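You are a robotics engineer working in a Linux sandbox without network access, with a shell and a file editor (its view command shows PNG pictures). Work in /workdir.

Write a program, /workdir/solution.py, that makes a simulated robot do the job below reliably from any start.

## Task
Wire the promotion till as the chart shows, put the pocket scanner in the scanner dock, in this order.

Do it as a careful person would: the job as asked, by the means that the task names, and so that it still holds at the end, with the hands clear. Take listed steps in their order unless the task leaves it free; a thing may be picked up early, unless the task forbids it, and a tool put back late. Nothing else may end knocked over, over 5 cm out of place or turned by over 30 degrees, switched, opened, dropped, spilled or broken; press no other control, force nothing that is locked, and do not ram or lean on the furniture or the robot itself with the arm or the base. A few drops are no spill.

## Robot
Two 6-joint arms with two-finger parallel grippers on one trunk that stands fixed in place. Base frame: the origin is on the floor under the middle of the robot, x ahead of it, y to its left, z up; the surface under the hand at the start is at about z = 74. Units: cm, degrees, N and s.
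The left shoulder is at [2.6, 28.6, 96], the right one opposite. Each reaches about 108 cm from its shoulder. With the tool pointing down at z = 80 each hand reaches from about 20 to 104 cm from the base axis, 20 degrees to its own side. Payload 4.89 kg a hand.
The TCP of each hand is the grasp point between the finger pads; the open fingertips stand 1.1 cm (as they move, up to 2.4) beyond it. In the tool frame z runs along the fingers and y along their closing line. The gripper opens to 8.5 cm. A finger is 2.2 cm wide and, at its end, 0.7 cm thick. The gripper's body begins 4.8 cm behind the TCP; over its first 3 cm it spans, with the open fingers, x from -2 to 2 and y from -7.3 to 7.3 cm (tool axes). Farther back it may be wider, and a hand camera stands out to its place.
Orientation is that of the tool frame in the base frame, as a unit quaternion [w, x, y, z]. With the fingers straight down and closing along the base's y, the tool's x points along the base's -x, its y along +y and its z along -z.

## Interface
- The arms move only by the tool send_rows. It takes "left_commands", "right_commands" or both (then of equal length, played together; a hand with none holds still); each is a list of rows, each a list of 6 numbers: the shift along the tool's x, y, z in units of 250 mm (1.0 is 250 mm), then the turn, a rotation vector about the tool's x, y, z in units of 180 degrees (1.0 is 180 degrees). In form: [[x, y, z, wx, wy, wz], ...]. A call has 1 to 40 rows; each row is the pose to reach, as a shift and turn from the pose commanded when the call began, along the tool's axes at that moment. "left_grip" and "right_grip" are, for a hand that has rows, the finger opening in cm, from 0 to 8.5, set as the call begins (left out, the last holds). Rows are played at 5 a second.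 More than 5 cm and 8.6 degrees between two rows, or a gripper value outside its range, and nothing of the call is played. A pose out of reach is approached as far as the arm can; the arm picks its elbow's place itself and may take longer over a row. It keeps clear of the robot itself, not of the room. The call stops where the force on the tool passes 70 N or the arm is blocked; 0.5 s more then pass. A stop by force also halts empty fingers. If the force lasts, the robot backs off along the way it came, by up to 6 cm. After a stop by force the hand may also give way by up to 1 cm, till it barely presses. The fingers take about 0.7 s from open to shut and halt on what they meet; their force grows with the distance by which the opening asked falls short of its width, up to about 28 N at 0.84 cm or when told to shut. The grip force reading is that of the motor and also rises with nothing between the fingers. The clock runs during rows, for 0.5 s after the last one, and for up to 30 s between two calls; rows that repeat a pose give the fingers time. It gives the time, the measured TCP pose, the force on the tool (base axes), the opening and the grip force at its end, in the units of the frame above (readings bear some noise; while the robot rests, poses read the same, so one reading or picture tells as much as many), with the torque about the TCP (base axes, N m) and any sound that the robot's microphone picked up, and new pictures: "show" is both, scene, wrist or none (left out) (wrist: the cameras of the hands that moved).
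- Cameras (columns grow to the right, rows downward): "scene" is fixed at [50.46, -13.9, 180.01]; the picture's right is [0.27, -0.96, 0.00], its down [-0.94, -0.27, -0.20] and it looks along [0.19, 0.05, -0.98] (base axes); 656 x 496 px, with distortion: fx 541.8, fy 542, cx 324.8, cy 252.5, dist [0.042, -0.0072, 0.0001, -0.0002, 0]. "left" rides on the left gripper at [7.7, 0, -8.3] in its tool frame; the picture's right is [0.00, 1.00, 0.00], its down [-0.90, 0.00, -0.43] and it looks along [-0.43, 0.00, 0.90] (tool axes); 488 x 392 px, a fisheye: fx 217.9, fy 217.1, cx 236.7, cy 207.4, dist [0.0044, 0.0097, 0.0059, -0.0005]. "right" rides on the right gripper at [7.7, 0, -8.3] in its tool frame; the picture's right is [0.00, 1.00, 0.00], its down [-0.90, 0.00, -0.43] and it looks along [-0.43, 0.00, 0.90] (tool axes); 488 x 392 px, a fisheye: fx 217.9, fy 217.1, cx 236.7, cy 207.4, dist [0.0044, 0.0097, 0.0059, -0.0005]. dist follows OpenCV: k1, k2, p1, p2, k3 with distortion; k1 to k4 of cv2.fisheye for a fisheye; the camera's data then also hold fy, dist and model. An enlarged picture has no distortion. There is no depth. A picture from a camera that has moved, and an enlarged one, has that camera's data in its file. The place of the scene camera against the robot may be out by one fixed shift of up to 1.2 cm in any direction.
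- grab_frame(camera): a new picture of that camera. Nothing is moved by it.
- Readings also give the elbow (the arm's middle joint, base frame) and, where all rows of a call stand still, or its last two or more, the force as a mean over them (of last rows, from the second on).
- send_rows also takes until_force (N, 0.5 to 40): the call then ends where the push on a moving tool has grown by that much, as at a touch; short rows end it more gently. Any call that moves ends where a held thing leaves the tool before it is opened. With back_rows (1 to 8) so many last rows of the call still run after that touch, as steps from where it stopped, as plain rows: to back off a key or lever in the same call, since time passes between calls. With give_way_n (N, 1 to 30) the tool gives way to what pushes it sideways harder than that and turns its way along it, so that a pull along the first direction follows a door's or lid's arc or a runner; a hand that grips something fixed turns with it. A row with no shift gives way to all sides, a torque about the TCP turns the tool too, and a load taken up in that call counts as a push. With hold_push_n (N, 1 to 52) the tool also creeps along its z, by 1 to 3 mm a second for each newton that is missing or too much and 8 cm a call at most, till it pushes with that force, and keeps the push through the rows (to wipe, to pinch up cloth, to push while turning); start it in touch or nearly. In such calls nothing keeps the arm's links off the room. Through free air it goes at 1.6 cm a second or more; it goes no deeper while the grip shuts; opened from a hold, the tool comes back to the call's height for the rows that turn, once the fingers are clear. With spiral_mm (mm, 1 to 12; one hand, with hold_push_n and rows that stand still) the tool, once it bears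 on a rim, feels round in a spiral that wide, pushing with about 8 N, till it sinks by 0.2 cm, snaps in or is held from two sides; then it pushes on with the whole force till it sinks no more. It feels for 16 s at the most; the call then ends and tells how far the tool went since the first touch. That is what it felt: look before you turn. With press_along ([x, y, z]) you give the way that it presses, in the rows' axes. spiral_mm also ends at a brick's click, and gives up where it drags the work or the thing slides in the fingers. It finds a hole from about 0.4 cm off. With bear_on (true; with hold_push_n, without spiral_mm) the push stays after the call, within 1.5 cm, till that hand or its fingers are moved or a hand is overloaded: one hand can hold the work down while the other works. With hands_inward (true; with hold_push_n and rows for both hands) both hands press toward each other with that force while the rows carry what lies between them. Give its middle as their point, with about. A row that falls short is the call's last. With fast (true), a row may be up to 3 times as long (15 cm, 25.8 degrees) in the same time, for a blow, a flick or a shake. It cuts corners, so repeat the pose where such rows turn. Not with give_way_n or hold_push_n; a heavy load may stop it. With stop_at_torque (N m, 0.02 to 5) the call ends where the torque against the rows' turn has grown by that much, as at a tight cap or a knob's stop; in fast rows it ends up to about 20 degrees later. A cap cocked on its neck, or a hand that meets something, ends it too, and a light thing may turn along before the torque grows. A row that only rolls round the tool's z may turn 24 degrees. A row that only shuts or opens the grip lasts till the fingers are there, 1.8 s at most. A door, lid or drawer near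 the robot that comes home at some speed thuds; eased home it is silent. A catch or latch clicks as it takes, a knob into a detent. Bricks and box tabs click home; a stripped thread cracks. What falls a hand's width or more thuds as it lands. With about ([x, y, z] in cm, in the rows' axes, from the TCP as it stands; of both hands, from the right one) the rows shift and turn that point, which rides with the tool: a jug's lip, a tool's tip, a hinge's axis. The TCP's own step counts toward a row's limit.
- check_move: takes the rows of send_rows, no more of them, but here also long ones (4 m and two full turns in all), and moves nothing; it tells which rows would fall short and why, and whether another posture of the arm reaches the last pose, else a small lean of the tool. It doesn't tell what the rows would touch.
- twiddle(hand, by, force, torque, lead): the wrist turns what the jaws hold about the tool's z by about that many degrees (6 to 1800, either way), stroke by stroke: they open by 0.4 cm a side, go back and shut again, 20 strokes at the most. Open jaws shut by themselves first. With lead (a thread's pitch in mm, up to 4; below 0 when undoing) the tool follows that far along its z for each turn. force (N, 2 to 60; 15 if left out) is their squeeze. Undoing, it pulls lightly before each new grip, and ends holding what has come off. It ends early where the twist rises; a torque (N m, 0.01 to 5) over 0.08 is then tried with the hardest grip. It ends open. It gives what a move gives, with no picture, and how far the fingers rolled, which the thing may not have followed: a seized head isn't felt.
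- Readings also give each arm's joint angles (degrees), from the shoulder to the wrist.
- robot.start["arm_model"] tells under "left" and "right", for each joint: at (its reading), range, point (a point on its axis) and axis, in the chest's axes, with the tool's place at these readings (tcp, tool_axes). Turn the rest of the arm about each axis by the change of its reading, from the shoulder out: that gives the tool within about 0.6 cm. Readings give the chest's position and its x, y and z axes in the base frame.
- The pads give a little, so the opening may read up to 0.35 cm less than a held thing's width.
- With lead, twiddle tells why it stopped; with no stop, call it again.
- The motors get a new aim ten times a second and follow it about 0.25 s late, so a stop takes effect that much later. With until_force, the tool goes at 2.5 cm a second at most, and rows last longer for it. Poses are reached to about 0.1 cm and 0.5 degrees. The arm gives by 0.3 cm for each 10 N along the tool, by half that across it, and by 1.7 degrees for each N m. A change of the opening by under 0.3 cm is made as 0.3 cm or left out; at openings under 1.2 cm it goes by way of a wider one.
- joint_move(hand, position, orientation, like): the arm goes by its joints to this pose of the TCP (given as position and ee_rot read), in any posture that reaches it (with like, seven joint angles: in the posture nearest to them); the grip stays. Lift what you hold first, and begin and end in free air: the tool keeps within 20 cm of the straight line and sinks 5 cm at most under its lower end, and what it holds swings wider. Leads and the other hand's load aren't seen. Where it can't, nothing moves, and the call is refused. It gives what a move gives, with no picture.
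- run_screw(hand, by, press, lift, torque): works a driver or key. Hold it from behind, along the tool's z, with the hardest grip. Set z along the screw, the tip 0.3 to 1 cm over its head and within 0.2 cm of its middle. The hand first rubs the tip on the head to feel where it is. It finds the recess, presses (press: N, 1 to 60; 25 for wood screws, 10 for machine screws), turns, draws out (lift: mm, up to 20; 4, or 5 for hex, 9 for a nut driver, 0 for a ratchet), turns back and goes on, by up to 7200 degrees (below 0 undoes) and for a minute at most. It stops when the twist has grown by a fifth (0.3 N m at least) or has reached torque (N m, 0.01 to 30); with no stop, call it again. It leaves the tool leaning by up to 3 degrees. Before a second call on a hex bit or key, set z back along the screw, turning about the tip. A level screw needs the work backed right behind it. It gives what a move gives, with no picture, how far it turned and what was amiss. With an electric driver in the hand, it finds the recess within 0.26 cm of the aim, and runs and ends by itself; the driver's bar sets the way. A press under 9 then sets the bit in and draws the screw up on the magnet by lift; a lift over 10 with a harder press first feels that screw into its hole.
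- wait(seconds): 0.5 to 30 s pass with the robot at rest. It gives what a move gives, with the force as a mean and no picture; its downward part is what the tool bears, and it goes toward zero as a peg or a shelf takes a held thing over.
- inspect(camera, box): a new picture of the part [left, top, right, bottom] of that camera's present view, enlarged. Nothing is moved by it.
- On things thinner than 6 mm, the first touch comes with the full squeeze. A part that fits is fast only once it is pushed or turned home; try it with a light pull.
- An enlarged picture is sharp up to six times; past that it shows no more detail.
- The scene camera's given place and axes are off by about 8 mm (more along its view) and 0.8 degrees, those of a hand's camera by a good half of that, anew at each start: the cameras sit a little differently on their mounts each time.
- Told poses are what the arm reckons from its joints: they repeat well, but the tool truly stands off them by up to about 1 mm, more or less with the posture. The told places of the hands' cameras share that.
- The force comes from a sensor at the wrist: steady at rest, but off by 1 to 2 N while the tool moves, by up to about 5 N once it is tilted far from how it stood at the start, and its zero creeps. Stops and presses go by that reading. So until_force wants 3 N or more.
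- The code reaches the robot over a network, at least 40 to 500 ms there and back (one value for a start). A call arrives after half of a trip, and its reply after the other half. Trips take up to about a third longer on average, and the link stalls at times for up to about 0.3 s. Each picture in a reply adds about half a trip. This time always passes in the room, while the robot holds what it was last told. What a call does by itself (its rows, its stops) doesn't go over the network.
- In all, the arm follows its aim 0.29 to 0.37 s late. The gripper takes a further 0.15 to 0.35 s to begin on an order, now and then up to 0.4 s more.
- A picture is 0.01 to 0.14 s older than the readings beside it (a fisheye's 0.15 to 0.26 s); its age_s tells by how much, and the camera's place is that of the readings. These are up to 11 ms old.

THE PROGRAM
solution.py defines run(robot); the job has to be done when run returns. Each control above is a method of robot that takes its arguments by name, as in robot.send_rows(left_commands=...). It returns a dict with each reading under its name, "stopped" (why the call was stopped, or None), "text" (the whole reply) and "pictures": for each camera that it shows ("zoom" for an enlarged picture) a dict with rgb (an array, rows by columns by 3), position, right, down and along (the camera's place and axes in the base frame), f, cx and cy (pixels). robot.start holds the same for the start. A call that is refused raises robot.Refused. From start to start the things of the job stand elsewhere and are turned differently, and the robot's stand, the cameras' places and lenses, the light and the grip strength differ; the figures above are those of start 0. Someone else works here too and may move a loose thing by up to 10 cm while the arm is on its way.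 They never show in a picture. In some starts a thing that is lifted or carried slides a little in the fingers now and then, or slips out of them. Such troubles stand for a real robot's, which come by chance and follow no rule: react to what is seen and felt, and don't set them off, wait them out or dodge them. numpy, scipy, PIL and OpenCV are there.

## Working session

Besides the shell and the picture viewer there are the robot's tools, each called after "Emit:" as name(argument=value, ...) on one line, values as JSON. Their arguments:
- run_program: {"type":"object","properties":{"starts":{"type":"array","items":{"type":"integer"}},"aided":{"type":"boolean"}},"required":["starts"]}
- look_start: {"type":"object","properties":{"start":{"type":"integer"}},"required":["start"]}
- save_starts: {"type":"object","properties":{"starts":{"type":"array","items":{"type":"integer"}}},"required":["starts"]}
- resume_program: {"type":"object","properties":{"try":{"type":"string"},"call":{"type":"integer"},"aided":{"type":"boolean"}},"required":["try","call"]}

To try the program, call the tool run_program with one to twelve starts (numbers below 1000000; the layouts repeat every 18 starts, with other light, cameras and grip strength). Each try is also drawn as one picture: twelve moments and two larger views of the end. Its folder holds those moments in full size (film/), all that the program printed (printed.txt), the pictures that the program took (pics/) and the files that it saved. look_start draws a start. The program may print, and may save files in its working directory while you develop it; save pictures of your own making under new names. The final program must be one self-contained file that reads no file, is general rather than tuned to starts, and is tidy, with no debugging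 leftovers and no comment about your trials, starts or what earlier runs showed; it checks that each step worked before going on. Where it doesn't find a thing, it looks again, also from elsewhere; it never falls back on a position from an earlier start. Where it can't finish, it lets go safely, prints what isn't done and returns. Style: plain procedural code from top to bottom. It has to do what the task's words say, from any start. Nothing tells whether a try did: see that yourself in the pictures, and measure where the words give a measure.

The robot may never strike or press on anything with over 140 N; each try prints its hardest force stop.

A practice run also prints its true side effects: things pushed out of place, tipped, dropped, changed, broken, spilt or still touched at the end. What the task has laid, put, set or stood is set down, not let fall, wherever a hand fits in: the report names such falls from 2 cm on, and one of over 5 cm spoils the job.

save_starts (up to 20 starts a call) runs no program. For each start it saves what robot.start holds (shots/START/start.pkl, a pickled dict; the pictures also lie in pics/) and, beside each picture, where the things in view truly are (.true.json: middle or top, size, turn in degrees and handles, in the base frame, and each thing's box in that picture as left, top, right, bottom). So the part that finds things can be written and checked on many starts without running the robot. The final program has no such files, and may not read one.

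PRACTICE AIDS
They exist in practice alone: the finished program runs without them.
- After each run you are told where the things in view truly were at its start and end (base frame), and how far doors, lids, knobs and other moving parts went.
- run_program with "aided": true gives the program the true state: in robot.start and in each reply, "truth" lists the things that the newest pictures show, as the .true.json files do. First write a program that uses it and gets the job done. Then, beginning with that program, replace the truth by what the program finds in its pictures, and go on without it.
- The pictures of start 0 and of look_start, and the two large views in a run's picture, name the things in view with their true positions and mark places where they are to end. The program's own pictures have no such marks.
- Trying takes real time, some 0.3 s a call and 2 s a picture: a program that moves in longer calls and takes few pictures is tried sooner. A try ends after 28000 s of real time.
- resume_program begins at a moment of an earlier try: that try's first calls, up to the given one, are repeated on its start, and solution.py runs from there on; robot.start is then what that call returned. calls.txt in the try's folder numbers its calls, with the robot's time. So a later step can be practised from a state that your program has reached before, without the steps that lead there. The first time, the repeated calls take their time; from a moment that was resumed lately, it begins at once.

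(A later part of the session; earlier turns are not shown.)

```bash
def calibrate(job, hand, sockets):
    """Finds how the camera sits on the hand, from several views of one socket's frame."""
    for socket in sockets:
        views = []
        for distance, lean, yaw in ((24, 15, 0), (24, 15, 38), (32, 40, 20), (32, 40, -20), (24, 15, -38)):
            goal = aim(socket["pose"][0], distance, lean, yaw)
            if move(job, hand, goal) if views else travel(job, hand, goal, opening=8.5):
                picture = close_view(job, hand, socket["pose"][0], 4.2)
                fitted = fit_frame(picture, socket)
                if fitted:
                    views.append((picture, fitted[1]))
        if len(views) < 4:
            continue

        def errors(x):
            pose = nudged(socket["pose"], x[6:])
            return np.concatenate([misfit({**p, "pose": nudged(p["pose"], x[:6])}, pose, t) for p, t in views])
        change = np.zeros(12)
        for pixel in (20, 4):
            change = solve(lambda x: errors(x) / pixel, change,
                           np.array([0.6, 0.6, 0.6, 0.8, 0.8, 0.8, 3, 3, 0.02, 0.02, 0.02, 3]))
        if np.median(np.abs(errors(change))) < 3:
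            job["mounting"][hand] = change[:6]
            return True
    return False


def measure_socket(job, hand, socket):
    """Takes a close look at a socket, with the hand held as it will be for plugging."""
    for distance, lean, yaw in ((20, 20, 0), (22, 30, 20), (22, 30, -20)):
        if travel(job, hand, aim(socket["pose"][0], distance, lean, yaw), opening=6.0):
            fitted = fit_frame(close_view(job, hand, socket["pose"][0], 3.6), socket)
            if fitted:
                socket["pose"] = fitted[0][0], turn(z=angles(fitted[0][1])[2])
                return True
    return False


def seat(socket, out=0.0):
    """The pose of a plug's body when it is that far from home."""
    return placed(socket["pose"], (np.array([-PLUG_HALF[0] - out, 0, 0]), np.eye(3)))


# ---------------------------------------------------------------- plugs

def plug_template(yaw, cell):
    """Weights that favour a body with a boot behind it and nothing of that colour round it."""
    offsets = cell * np.arange(-int(3.3 / cell), int(3.3 / cell) + 1)
    x, y, _ = np.moveaxis(grid(offsets, offsets, 0.0) @ turn(z=yaw), -1, 0)
    y = np.abs(y)
    body = (np.abs(x) < PLUG_HALF[0] - 0.1) & (y < PLUG_HALF[1] - 0.1)
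    boot = (x < -PLUG_HALF[0] - 0.3) & (x > -3.0) & (y < 0.2)
    beside = (np.abs(x) < PLUG_HALF[0]) & (y > 1.15) & (y < 1.6)
    behind = (x < -PLUG_HALF[0] - 0.5) & (x > -2.8) & (y > 0.6) & (y < 1.3)
    return np.float32(0.75 * body / body.sum() + 0.25 * boot / boot.sum()
                      - 0.6 * beside / beside.sum() - 0.3 * behind / behind.sum())


def without(picture, like, boxes):
    """The likeness with the boxes blanked out."""
    like = like.copy()
    faces = np.array([p for p in itertools.product(np.linspace(-1, 1, 5), repeat=3) if np.abs(p).max() == 1])
    for (centre, axes), half in boxes:
        pixels = project(picture, centre + (faces * (half + 0.15)) @ axes.T)
        cv2.fillConvexPoly(like, cv2.convexHull(np.int32(np.round(pixels))), 0)
    return like


def plugs_in(job, picture, colour):
    """The rough poses of the loose plugs of a colour in a view from above, the clearest first."""
    cell = 0.12
    xs = row_x(job) + np.arange(-27, 12, cell)
    ys = picture["pose"][0][1] + np.arange(-24, 24, cell)
    like = without(picture, likeness(picture, colour), obstacles(job))
    flat = sample(like, project(picture, grid(xs, ys, COUNTER_Z + 0.75)))
    yaws = np.arange(-180, 180, 7.5)
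    matches = np.array([cv2.filter2D(flat, -1, plug_template(yaw, cell)) for yaw in yaws])
    plugs = []
    while matches.max() > 0.5 and len(plugs) < 2:
        k, i, j = np.unravel_index(matches.argmax(), matches.shape)
        plugs.append((np.array([xs[i], ys[j], COUNTER_Z + PLUG_HALF[2]]), turn(z=yaws[k])))
        matches[:, np.hypot(*np.meshgrid(xs - xs[i], ys - ys[j], indexing="ij")) < 2.5] = 0
    return plugs


def row_x(job):
    return np.median([socket["pose"][0][0] for socket in job["sockets"]])


def find_plug(job, hand, socket, other):
    """Looks for the end of the lead that lies on this socket's side; None if it isn't seen."""
    y = socket["pose"][0][1]
    side = np.sign(y - other["pose"][0][1])
    for back, aside in ((4, 0), (10, -12 * side), (10, 12 * side), (18, 0)):
        if travel(job, hand, (np.array([row_x(job) - back, y + aside, 94.0]), tool_axes(10)), opening=8.5):
            plugs = plugs_in(job, wide_view(job, hand), socket["colour"])
            if other["wired"] and plugs:
                return plugs[0]
            if len(plugs) == 2 or plugs and side * (plugs[0][0][1] - (y + other["pose"][0][1]) / 2) > 0:
                return max(plugs, key=lambda plug: side * plug[0][1])
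    return None


def fit_lying_plug(job, hand, colour, rough):
    """The plug's exact pose from a close picture, or None if it isn't there."""
    picture = close_view(job, hand, rough[0], 3.6)
    level = rough[0], turn(z=angles(rough[1])[2])
    spread = (1, 1, 0.15, 30, 3, 20)
    plug, share = fit_thing([picture], colour, level, spread,
                            [(0, 0, 0, angles(rough[1])[0], 0, 0)], (0.6, 0.3, 0.12, 0.06))
    if share < 0.8:
        starts = [(0, 0, 0.2, roll, 0, 0) for roll in (-60, -30, 30, 60, 90)]
        starts += [(x, 0, 0, 0, 0, yaw) for x in (-0.6, 0.6) for yaw in (-15, 15)]
        other = fit_thing([picture], colour, level, spread, starts, (0.6, 0.3, 0.12, 0.06))
        if other[1] > share + 0.05:
            plug, share = other
    return plug if share > 0.5 else None


def plug_grasp(plug, lean, opening):
    """The tool pose that takes the plug square by its sides, as low as the counter allows."""
    roll, pitch, yaw = angles(plug[1])
    axes = turn((roll + 45) % 90 - 45, np.clip(pitch, -10, 10), yaw) @ tool_axes(lean)
    position = plug[0] - 0.3 * plug[1][:, 0] - axes[:, 2] * (FINGER_REACH - 0.25)
    tips = position + (CORNERS * (1.1, opening / 2 + 0.7, 0) + (0, 0, FINGER_REACH)) @ axes.T
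    return position + axes[:, 2] * min(0, tips[:, 2].min() - COUNTER_Z - 0.12) / -axes[2, 2], axes


def choose_lean(job, hand, plug, opening):
    """The lean that keeps the gripper off the devices while it takes the plug, or None."""
    boxes = obstacles(job)
    rooms = {}
    for lean in (15, 25, 35):
        grasp = plug_grasp(plug, lean, opening)
        if reachable(job, hand, raised(grasp, 9)):
            rooms[lean] = min(clearance(boxes, raised(grasp, height), opening) for height in (0, 2, 4, 6, 9))
            if rooms[lean] > 0.6:
                break
    lean = max(rooms, key=rooms.get, default=None)
    return lean if lean is not None and rooms[lean] > -0.3 else None


def pick_plug(job, hand, colour, plug):
    """Takes the plug from the counter. Returns its pose in the tool frame, or None."""
    opening = 2.7
    for height in (9.0, 3.0):
        lean = choose_lean(job, hand, plug, opening)
        if lean is None:
            return None
        hover = raised(plug_grasp(plug, lean, opening), height)
        if not (travel(job, hand, hover, opening) if height > 5 else move(job, hand, hover, 2.0)):
            return None
        plug = fit_lying_plug(job, hand, colour, plug)
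        if plug is None:
            return None
    grasp = plug_grasp(plug, lean, opening)
    move(job, hand, raised(grasp, 1.6), 1.0)
    move(job, hand, grasp, 0.4, until_force=5)
    if tool_pose(job, hand)[0][2] > grasp[0][2] + 0.3 or not 1.0 < set_fingers(job, hand, 0) < 2.1:
        set_fingers(job, hand, opening)
        return None
    position, axes = seen_from(tool_pose(job, hand), plug)
    return position * (1, 0, 1), axes


def fit_held_plug(job, hand, colour, held):
    """Sees how the plug now sits in the fingers. Returns its pose in the tool frame, or None."""
    tool = tool_pose(job, hand)
    heading = unit(held[1][:, 0] * (1, 0, 1))
    width = np.array([0.0, 1.0, 0.0])
    square = placed(tool, (held[0] * (1, 0, 1), np.array([heading, width, np.cross(heading, width)]).T))
    gap = finger_gap(job, hand)
    rolls = [0] if abs(gap - 1.6) < 0.08 else [90] if gap < 1.3 else [-60, -25, 25, 60]
    spread = (0.3, 0.05, 0.2, 1.5 if rolls == [0] else 60, 4, 1)
    picture = close_view(job, hand, square[0], 2.7)
    plug, share = fit_thing([picture], colour, square, spread,
                            [(0, 0, 0, roll, 0, 0) for roll in rolls], (0.35, 0.15, 0.06))
    if share < 0.7:
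        starts = [(x, 0, 0, roll, pitch, 0) for roll in rolls for x in (-0.7, 0, 0.7) for pitch in (-15, 0, 15)]
        other = fit_thing([picture], colour, square, spread, starts, (0.5, 0.3, 0.15, 0.06))
        if other[1] > share + 0.05:
            plug, share = other
    return seen_from(tool, plug) if share > 0.45 else None


def holding(job, hand):
    return finger_gap(job, hand) > 1.0 and job["reply"][hand + "_finger_force"] > 5


def plugging_pose(socket, held, out):
    """The tool pose that holds the plug in line with the socket, that far from home."""
    goal = seat(socket, out)
    if socket["colour"] == ROUND_PIN:
        sideways = held[1][1]
        goal = goal[0], goal[1] @ turn(x=-np.degrees(np.arctan2(sideways[2], sideways[1])))
    return tool_for(goal, held)


def depth_to_go(job, hand, socket, held):
    return -seen_from(seat(socket), placed(tool_pose(job, hand), held))[0][0]


def push_in(job, hand, socket, held):
    """Pushes the plug in. Returns "home" if it clicked, "in" if it only entered, or "missed"."""
    pin = PIN_LENGTH[socket["colour"]]
    if not move_exactly(job, hand, plugging_pose(socket, held, pin + 0.25), 0.6):
        return "missed"
    way = socket["pose"][1][:, 0] @ tool_pose(job, hand)[1]
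    reply = send(job, hand, np.zeros((4, 6)), hold_push_n=21, spiral_mm=4, press_along=way.tolist())
    if "snap" in str(reply.get("heard")):
        return "home"
    return "in" if depth_to_go(job, hand, socket, held) < pin - 0.3 else "missed"


def press_home(job, hand, socket):
    """Presses a plug that is partly in on its shoulders, the fingers astride its boot."""
    behind = placed(seat(socket, 2.3), (np.array([-PLUG_HALF[0], 0, 0]), np.eye(3)))
    axes = socket["pose"][1] @ tool_axes(15)
    start = behind[0] - axes[:, 2] * FINGER_REACH - 0.6 * UP, axes
    if travel(job, hand, start, opening=2.4) and set_fingers(job, hand, 0.95) < 1.3:
        move(job, hand, (start[0] + 2.6 * socket["pose"][1][:, 0], axes), 0.15, until_force=26)
        move(job, hand, start, 0.5)
    set_fingers(job, hand, 2.4)


def sticks_out(job, hand, socket):
    """How far from home the plug in this socket is, or None if no plug is seen in it."""
    picture = close_view(job, hand, seat(socket)[0], 3.2)
    rolls = (0, -30, 30, -60, 60, 90) if socket["colour"] == ROUND_PIN else (0,)
    starts = [(-out, 0, 0, roll, 0, 0) for roll in rolls for out in (0, 0.6)]
    plug, share = fit_thing([picture], socket["colour"], seat(socket), (1, 0.05, 0.02, 60, 1, 1), starts,
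                            (0.3, 0.15, 0.06))
    return -seen_from(seat(socket), plug)[0][0] if share > 0.5 else None


def check_socket(job, hand, socket):
    """Looks at the socket from above and behind; see sticks_out()."""
    if not travel(job, hand, aim(seat(socket)[0], 20, 15), opening=6.0):
        return None
    return sticks_out(job, hand, socket)


def put_plug_down(job, hand, socket, held):
    """Lays the plug on the counter in front of its socket."""
    here = tool_pose(job, hand)
    back = here[0] - 4.0 * socket["pose"][1][:, 0], here[1]
    move(job, hand, back, 1.0)
    drop = placed(back, held)[0][2] - COUNTER_Z - PLUG_HALF[2]
    move(job, hand, raised(back, -drop), 0.4, until_force=4)
    set_fingers(job, hand, 2.7)


def carry_and_plug(job, hand, socket, held):
    """Takes the held plug to the socket, pushes it in and lets go. Returns as push_in()."""
    pin = PIN_LENGTH[socket["colour"]]
    here = tool_pose(job, hand)
    lifted = raised(here, max(SOCKET_Z - placed(here, held)[0][2], 1.0))
    ready = plugging_pose(socket, held, pin + 2.2)
    behind = plugging_pose(socket, held, 6.0)
    path = [lifted, ready]
    if abs(lifted[0][1] - ready[0][1]) > 1.5:
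        path[1:1] = [(np.array([min(lifted[0][0], behind[0][0]), *lifted[0][1:]]), lifted[1]), behind]
    outcome = "missed"
    if all(move(job, hand, goal, 1.5) and holding(job, hand) for goal in path):
        for _ in range(3):
            seen = fit_held_plug(job, hand, socket["colour"], held)
            if seen is None:
                break
            held = seen
            if clearance(obstacles(job), plugging_pose(socket, held, 0), 1.6) < 0.05:
                break
            outcome = push_in(job, hand, socket, held)
            if outcome != "missed" or not holding(job, hand):
                break
            move(job, hand, plugging_pose(socket, held, pin + 2.2), 1.0)
    if outcome == "missed" and holding(job, hand):
        put_plug_down(job, hand, socket, held)
    else:
        set_fingers(job, hand, 2.7)
    here = tool_pose(job, hand)
    move(job, hand, (here[0] - 4 * here[1][:, 2], here[1]), 1.5)
    return outcome


def wire_end(job, socket, other):
    """Plugs one end of a lead into this socket and checks that it is home."""
    hand = hand_for(socket["pose"][0])
    for _ in range(6):
        if not measure_socket(job, hand, socket):
            continue
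        plug = find_plug(job, hand, socket, other)
        held = plug and pick_plug(job, hand, socket["colour"], plug)
        if held is None or carry_and_plug(job, hand, socket, held) == "missed":
            continue
        out = check_socket(job, hand, socket)
        for _ in range(2):
            if out is not None and out > 0.25:
                press_home(job, hand, socket)
                out = check_socket(job, hand, socket)
        if out is not None:
            socket["wired"] = out <= 0.25
            break
    return socket["wired"]


def wire_lead(job, colour):
    """Plugs in both ends: first one that might slide off the counter, else the nearer one."""
    first, second = (socket for socket in job["sockets"] if socket["colour"] == colour)
    distances = []
    for socket, other in ((second, first), (first, second)):
        plug = find_plug(job, hand_for(socket["pose"][0]), socket, other)
        distances.append(socket["pose"][0][0] - plug[0][0] if plug else 10.0)
    if (distances[0] > distances[1]) == (max(distances) > 16):
        first, second = second, first
    done = wire_end(job, first, second)
    return wire_end(job, second, first) and done


# ---------------------------------------------------------------- the scanner

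def dock_of(job):
    return next(socket for socket in job["sockets"] if socket["device"] == "scanner dock")


def find_scanner(job):
    """Finds the scanner's pose from two places above the counter and keeps it in the job."""
    dock_y = dock_of(job)["pose"][0][1]
    xs, ys = row_x(job) + np.arange(-24, 24, 0.3), dock_y + np.arange(-24, 48, 0.3)
    if job["scanner"] is None:
        places = [(row_x(job) - 8, dock_y + 8), (row_x(job) - 12, dock_y + 26), (row_x(job), dock_y - 8)]
    else:
        x, y, _ = job["scanner"][0]
        places = [(min(x - 4, row_x(job)), y), (row_x(job) - 8, dock_y + 8), (row_x(job) - 12, dock_y + 26)]
    job["scanner"] = None
    for x, y in places:
        if not travel(job, "right", (np.array([x, y, 100.0]), tool_axes(15)), opening=8.5):
            continue
        picture = wide_view(job, "right")
        like = likeness(picture, "teal")
        column = np.mean([cv2.blur(sample(like, project(picture, grid(xs, ys, COUNTER_Z + z))), (9, 9))
                          for z in np.arange(1, 10)], axis=0)
        if column.max() < 0.35:
            continue
        i, j = np.mean(np.nonzero(column > 0.9 * column.max()), axis=1).astype(int)
        rough = np.array([xs[i], ys[j], COUNTER_Z + SCANNER_HALF[2]]), np.eye(3)
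        pictures = []
        for yaw in (-25, 25):
            if travel(job, "right", aim(rough[0], 30, 18, yaw)):
                pictures.append(close_view(job, "right", rough[0], 8.5))
        if pictures:
            pose, share = fit_thing(pictures, "teal", rough, (3, 3, 0.1, 0.5, 0.5, 200),
                                    [(0, 0, 0, 0, 0, yaw) for yaw in range(-90, 90, 30)], (2.0, 1.0, 0.5, 0.2, 0.1))
            if share > 0.5:
                job["scanner"] = pose
                return True
    return False


def scanner_grasp(scanner, quarter, lean=20):
    """The tool pose that takes the scanner's top, after that many quarter turns round it."""
    axes = scanner[1] @ tool_axes(lean, 90 * quarter)
    return scanner[0] + scanner[1][:, 2] * (SCANNER_HALF[2] - 0.4) - 0.2 * axes[:, 2], axes


def pick_scanner(job):
    """Takes the scanner by its top. Returns its pose in the tool frame, or None."""
    scanner, job["scanner"] = job["scanner"], None
    boxes = obstacles(job)
    job["scanner"] = scanner
    choices = []
    for quarter in range(4):
        grasp = scanner_grasp(scanner, quarter)
        width = 2 * SCANNER_HALF[1 - quarter % 2]
        yaw = abs(angles(grasp[1] @ TOOL_DOWN)[2])
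        if yaw < 110 and clearance(boxes, grasp, width + 2) > 0.3 and reachable(job, "right", raised(grasp, 6)):
            choices.append((yaw + 120 * (quarter % 2), quarter, width))
    if not choices:
        return None
    _, quarter, width = min(choices)
    if not travel(job, "right", raised(scanner_grasp(scanner, quarter), 5), opening=width + 2):
        return None
    scanner, share = fit_thing([close_view(job, "right", scanner[0] + UP, 6.5)], "teal", scanner,
                               (0.5, 0.5, 0.05, 0.3, 0.3, 5), [np.zeros(6)], (0.6, 0.3, 0.1))
    if share < 0.45:
        return None
    grasp = scanner_grasp(scanner, quarter)
    if not move(job, "right", grasp, 0.5, until_force=4) or abs(set_fingers(job, "right", 0) - width) > 0.5:
        set_fingers(job, "right", width + 2)
        return None
    job["scanner"] = None
    position, axes = seen_from(tool_pose(job, "right"), scanner)
    return position * (1, 0, 1), axes @ turn(z=180 * (quarter // 2))


def fit_held_scanner(job, held):
    """Sees how the scanner now hangs in the fingers. Returns its pose in the tool frame, or None."""
    tool = tool_pose(job, "right")
    expected = placed(tool, held)
    broad = abs(held[1][1, 1]) > 0.7
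    spread = (0.5, 0.05, 0.5, 0.5, 8, 1) if broad else (0.05, 0.5, 0.5, 8, 0.5, 1)
    pose, share = fit_thing([close_view(job, "right", expected[0], 6.5)], "teal", expected, spread,
                            [np.zeros(6)], (1.0, 0.5, 0.25, 0.1))
    return seen_from(tool, pose) if share > 0.35 else None


def stand_scanner(job, held, foot, rim, via=()):
    """Carries the scanner over a rim that high and stands it on `foot`. True if it stands there."""
    hand = "right"
    goal = raised(foot, SCANNER_HALF[2])
    goal = max((goal, (goal[0], goal[1] @ turn(z=180))), key=lambda pose: tool_for(pose, held)[1][0, 2])
    above = raised(goal, rim + 1.2)
    here = tool_pose(job, hand)
    height = above[0][2] - placed(here, held)[0][2]
    path = [raised(here, height)]
    path += [tool_for((np.array([x, y, above[0][2]]), goal[1]), held) for x, y in via] + [tool_for(above, held)]
    standing = False
    if all(move(job, hand, pose, 2.0) and holding(job, hand) for pose in path):
        for _ in range(3):
            held = fit_held_scanner(job, held) or held
            if not move_exactly(job, hand, tool_for(raised(goal, rim + 0.5), held), 1.0):
                break
            move(job, hand, tool_for(raised(goal, -0.6), held), 0.25, until_force=6)
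            standing = placed(tool_pose(job, hand), held)[0][2] < goal[0][2] + 0.6
            if standing or not holding(job, hand):
                break
            move(job, hand, tool_for(above, held), 1.0)
    set_fingers(job, hand, min(8.5, finger_gap(job, hand) + 2))
    rise(job, hand)
    job["scanner"] = goal
    return standing


def parking_place(job):
    """Beyond the end of the row and behind it, where no lead and no hand at work comes."""
    return placed(dock_of(job)["pose"], (np.array([10.0, -15.0, COUNTER_Z - SOCKET_Z]), np.eye(3)))


def clear_scanner(job):
    """Stands the scanner out of the way of the wiring."""
    for _ in range(4):
        if not find_scanner(job):
            return False
        foot = parking_place(job)
        x, y, _ = job["scanner"][0]
        if x > row_x(job) + 5 and y < foot[0][1] + 5:
            return True
        held = pick_scanner(job)
        if held:
            lane = min(x, row_x(job) - 6)
            via = [(lane, y), (lane, foot[0][1])] if y > foot[0][1] + 7 else []
            stand_scanner(job, held, foot, 0.6, via)
    return False


def dock_scanner(job):
    """Puts the scanner into the dock's pocket and checks that it stands in it."""
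    dock = dock_of(job)
    floor = placed(dock["pose"], (POCKET_FLOOR, np.eye(3)))
    for _ in range(4):
        if not find_scanner(job):
            return False
        held = pick_scanner(job)
        if held and stand_scanner(job, held, floor, POCKET_DEPTH):
            return True
    return False


# ---------------------------------------------------------------- the job

def do_job(job):
    """Does the steps in their order. Returns what is left undone."""
    if not find_sockets(job):
        return ["the sockets were not all found, so nothing is wired and the scanner is not docked"]
    for hand in ("left", "right"):
        own = [socket for socket in job["sockets"] if hand_for(socket["pose"][0]) == hand]
        own.sort(key=lambda socket: abs(abs(socket["pose"][0][1]) - 28))
        calibrate(job, hand, own)
    clear_scanner(job)
    for colour, _, _ in CHART:
        wire_lead(job, colour)
    undone = [f"the {s['colour']} lead is not in {s['name']}" for s in job["sockets"] if not s["wired"]]
    if undone:
        return undone + ["the scanner is not docked, as the wiring comes first"]
    return [] if dock_scanner(job) else ["the scanner is not in its dock"]


def run(robot):
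    job = {"robot": robot, "reply": robot.start, "sockets": [], "scanner": None, "tint": {},
           "mounting": {"left": np.zeros(6), "right": np.zeros(6)}}
    undone = do_job(job)
    for hand in ("left", "right"):
        rest(job, hand)
    print("Not done: " + "; ".join(undone) + "." if undone else "The till is wired and the scanner is in its dock.")
EOF
cat > dev.py <<'EOF'


# ======== practice harness (not part of the program)
import pickle as _pk, time as _time, functools as _ft, traceback as _tb
np.set_printoptions(precision=2, suppress=True, linewidth=220)
_D = {"n": 0, "job": None, "truth": {}, "calls": 0}
def _fmt(v):
    if isinstance(v, tuple) and len(v) == 2 and isinstance(v[1], np.ndarray) and v[1].shape == (3, 3):
        return f"<{v[0]} {np.round(angles(v[1]), 1)}>"
    if isinstance(v, (tuple, list)): return "(" + ", ".join(_fmt(x) for x in v) + ")"
    if isinstance(v, dict): return v.get("name", "") + ("/" + v["colour"] if "colour" in v else "")
    if isinstance(v, (float, np.floating)): return f"{v:.2f}"
    if isinstance(v, np.ndarray) and v.size > 12: return "."
    return str(v)
def _log(*a):
    print(f"[{_D['calls']}|{_D['job']['reply']['clock']:.0f}]", *a)
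def _wrap(name, post=None, args=True):
    f = globals()[name]
    @_ft.wraps(f)
    def g(*a, **k):
        r = f(*a, **k)
        _log(name, *[_fmt(x) for x in a[1:] if args and not isinstance(x, (tuple, list))], "->", _fmt(r), post(a, r) if post else "")
        return r
    globals()[name] = g
def _truth(colour, near):
    name = "pocket scanner" if colour == "teal" else colour + " plug"
    ts = [t for t in _D["truth"] or [] if t["name"] == name]
    if not ts: return None
    return min(ts, key=lambda t: np.linalg.norm(np.array(t["centre"]) - near))
_fit_thing = fit_thing
def fit_thing(pictures, colour, expected, spread, starts, reaches):
    t0 = _time.time()
    pose, share = _fit_thing(pictures, colour, expected, spread, starts, reaches)
    import sys
    who = sys._getframe(1).f_code.co_name
    t = _truth(colour, pose[0]); note = ""
    if t:
        c = pose[0] + (0 if colour == "teal" else pose[1][:, 0] * (PIN_LENGTH[colour] - 1) / 2)
        note = f"ERR {c - t['centre']} yaw {(angles(pose[1])[2] - t['yaw']) % 180 - 90:.1f} tilt {t['tilt']} z {t['foot_top_z']}"
    _D["n"] += 1
    _log(f"  fit{_D['n']:03d} {who} {colour} {_fmt(pose)} share {share:.2f} n{len(starts)} {_time.time() - t0:.1f}s", note)
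    _pk.dump(dict(who=who, pics=[{k: (v.astype(np.float16) if k == "colours" else v) for k, v in p.items() if k != "rgb"} for p in pictures], colour=colour, expected=expected,
                  spread=spread, starts=starts, reaches=reaches, pose=pose, share=share, truth=t, reply={k: v for k, v in _D["job"]["reply"].items() if k not in ("pictures", "truth", "text")}), open(f"fit{_D['n']:03d}.pkl", "wb"))
    return pose, share
_send = send
def send(job, hand, rows, opening=None, **options):
    r = _send(job, hand, rows, opening, **options)
    extra = [l for l in r["text"].split("\n") if not l.startswith(("clock", "left_", "right_", "chest", "left j", "right j"))]
    if extra or r["stopped"] or "hold_push_n" in options:
        _log("   send", hand, {k: v for k, v in options.items() if k != "press_along"}, extra, "at", r[hand + "_position"], "F", r[hand + "_ft_force"], "gap", r[hand + "_finger_gap"])
    return r
_wrap("find_sockets", lambda a, r: [(s["colour"], s["pose"][0][:2].round(1).tolist()) for s in a[0]["sockets"]])
_wrap("calibrate", lambda a, r: a[0]["mounting"][a[1]])
_wrap("measure_socket", lambda a, r: _fmt(a[2]["pose"]))
_wrap("push_in", lambda a, r: f"rel {seen_from(seat(a[2]), placed(tool_pose(a[0], a[1]), a[3]))[0]}")
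_wrap("pick_plug", lambda a, r: finger_gap(a[0], a[1]))
for _n in "find_plug choose_lean fit_held_plug press_home check_socket put_plug_down carry_and_plug wire_end find_scanner pick_scanner fit_held_scanner stand_scanner clear_scanner dock_scanner".split() + globals().get("_MORE", []):
    if _n in globals(): _wrap(_n)
_do_job = do_job
def do_job(job):
    _D["job"] = job
    return globals().get("_instead", _do_job)(job)
class _Spy:
    def __init__(self, robot): self._r = robot
    def __getattr__(self, name):
        v = getattr(self._r, name)
        if not callable(v) or name == "Refused": return v
        def call(**k):
            r = v(**k); _D["calls"] += 1
            if r.get("truth"): _D["truth"] = r["truth"]
            if name == "check_move" and _D.setdefault("cm", {}).setdefault(r["text"][:12], _D["calls"]) == _D["calls"]: _log("check_move", {k: v for k, v in r.items() if k != "truth"})
            return r
        return call
_run = run
def run(robot):
    _run(_Spy(robot))
EOF
cat > mk.sh <<'EOF'
#!/bin/bash
cd /workdir; cat main.py dev.py "$@" > solution.py; python3 -c "import solution"
EOF
chmod +x mk.sh; ./mk.sh; cat > t1.py <<'EOF'
from main import *
from lib0 import load
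import time
np.set_printoptions(precision=2,suppress=True,linewidth=200)
for s in (1,4,7,12,15,17):
    job=dict(tint={},mounting=dict(left=np.zeros(6),right=np.zeros(6)),scanner=None)
    fr=[];t=time.time()
    for y in (-2,-20,-38,12,32,52):
        fr+=frames_in(develop(job,hand_for((0,y)),load(f'runs/007_start{s}/sv{y}z')))
    job['sockets']=S=name_sockets(fr)
    print(s,round(time.time()-t,1),S and [(x['colour'][0],x['pose'][0][:2].round(1).tolist()) for x in S])
    X=row_x(job)
    print('   in ',sorted([(round(float(m),2),c and c[0]) for m,c,p in fr if min(np.linalg.norm(p-x['pose'][0]) for x in S)<2],key=lambda a:a[0])[:6],' out',sorted([(round(float(m),2),c,round(p[0]-X)) for m,c,p in fr if min(np.linalg.norm(p-x['pose'][0]) for x in S)>=2],key=lambda a:-a[0])[:5])
    for y,cols in ((-38,['white']),(-10,['white','red']),(22,['yellow','blue','green']),(45,['green','blue'])):
        p=develop(job,hand_for((0,y)),load(f'runs/007_start{s}/top{y}'))
        for c in cols:
            T=[t for t in p['state']['truth'] if t['name']==c+' plug']
            out=[]
            for q in plugs_in(job,p,c):
                t=min(T,key=lambda t:np.linalg.norm(q[0]-t['centre'])); out.append(f"{(q[0]-t['centre'])[:2].round(1)} {(angles(q[1])[2]-t['yaw']-90):.0f}")
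            print('     ',y,c,sum(abs(t['centre'][1]-y)<22 for t in T),out)
EOF
python3 t1.py
```

```text
1 10.7 NoneTraceback (most recent call last):
  File "/workdir/t1.py", line 12, in <module>
    X=row_x(job)
  File "/workdir/main.py", line 604, in row_x
    return np.median([socket["pose"][0][0] for socket in job["sockets"]])
                                                         ~~~^^^^^^^^^^^
TypeError: 'NoneType' object is not iterable
```

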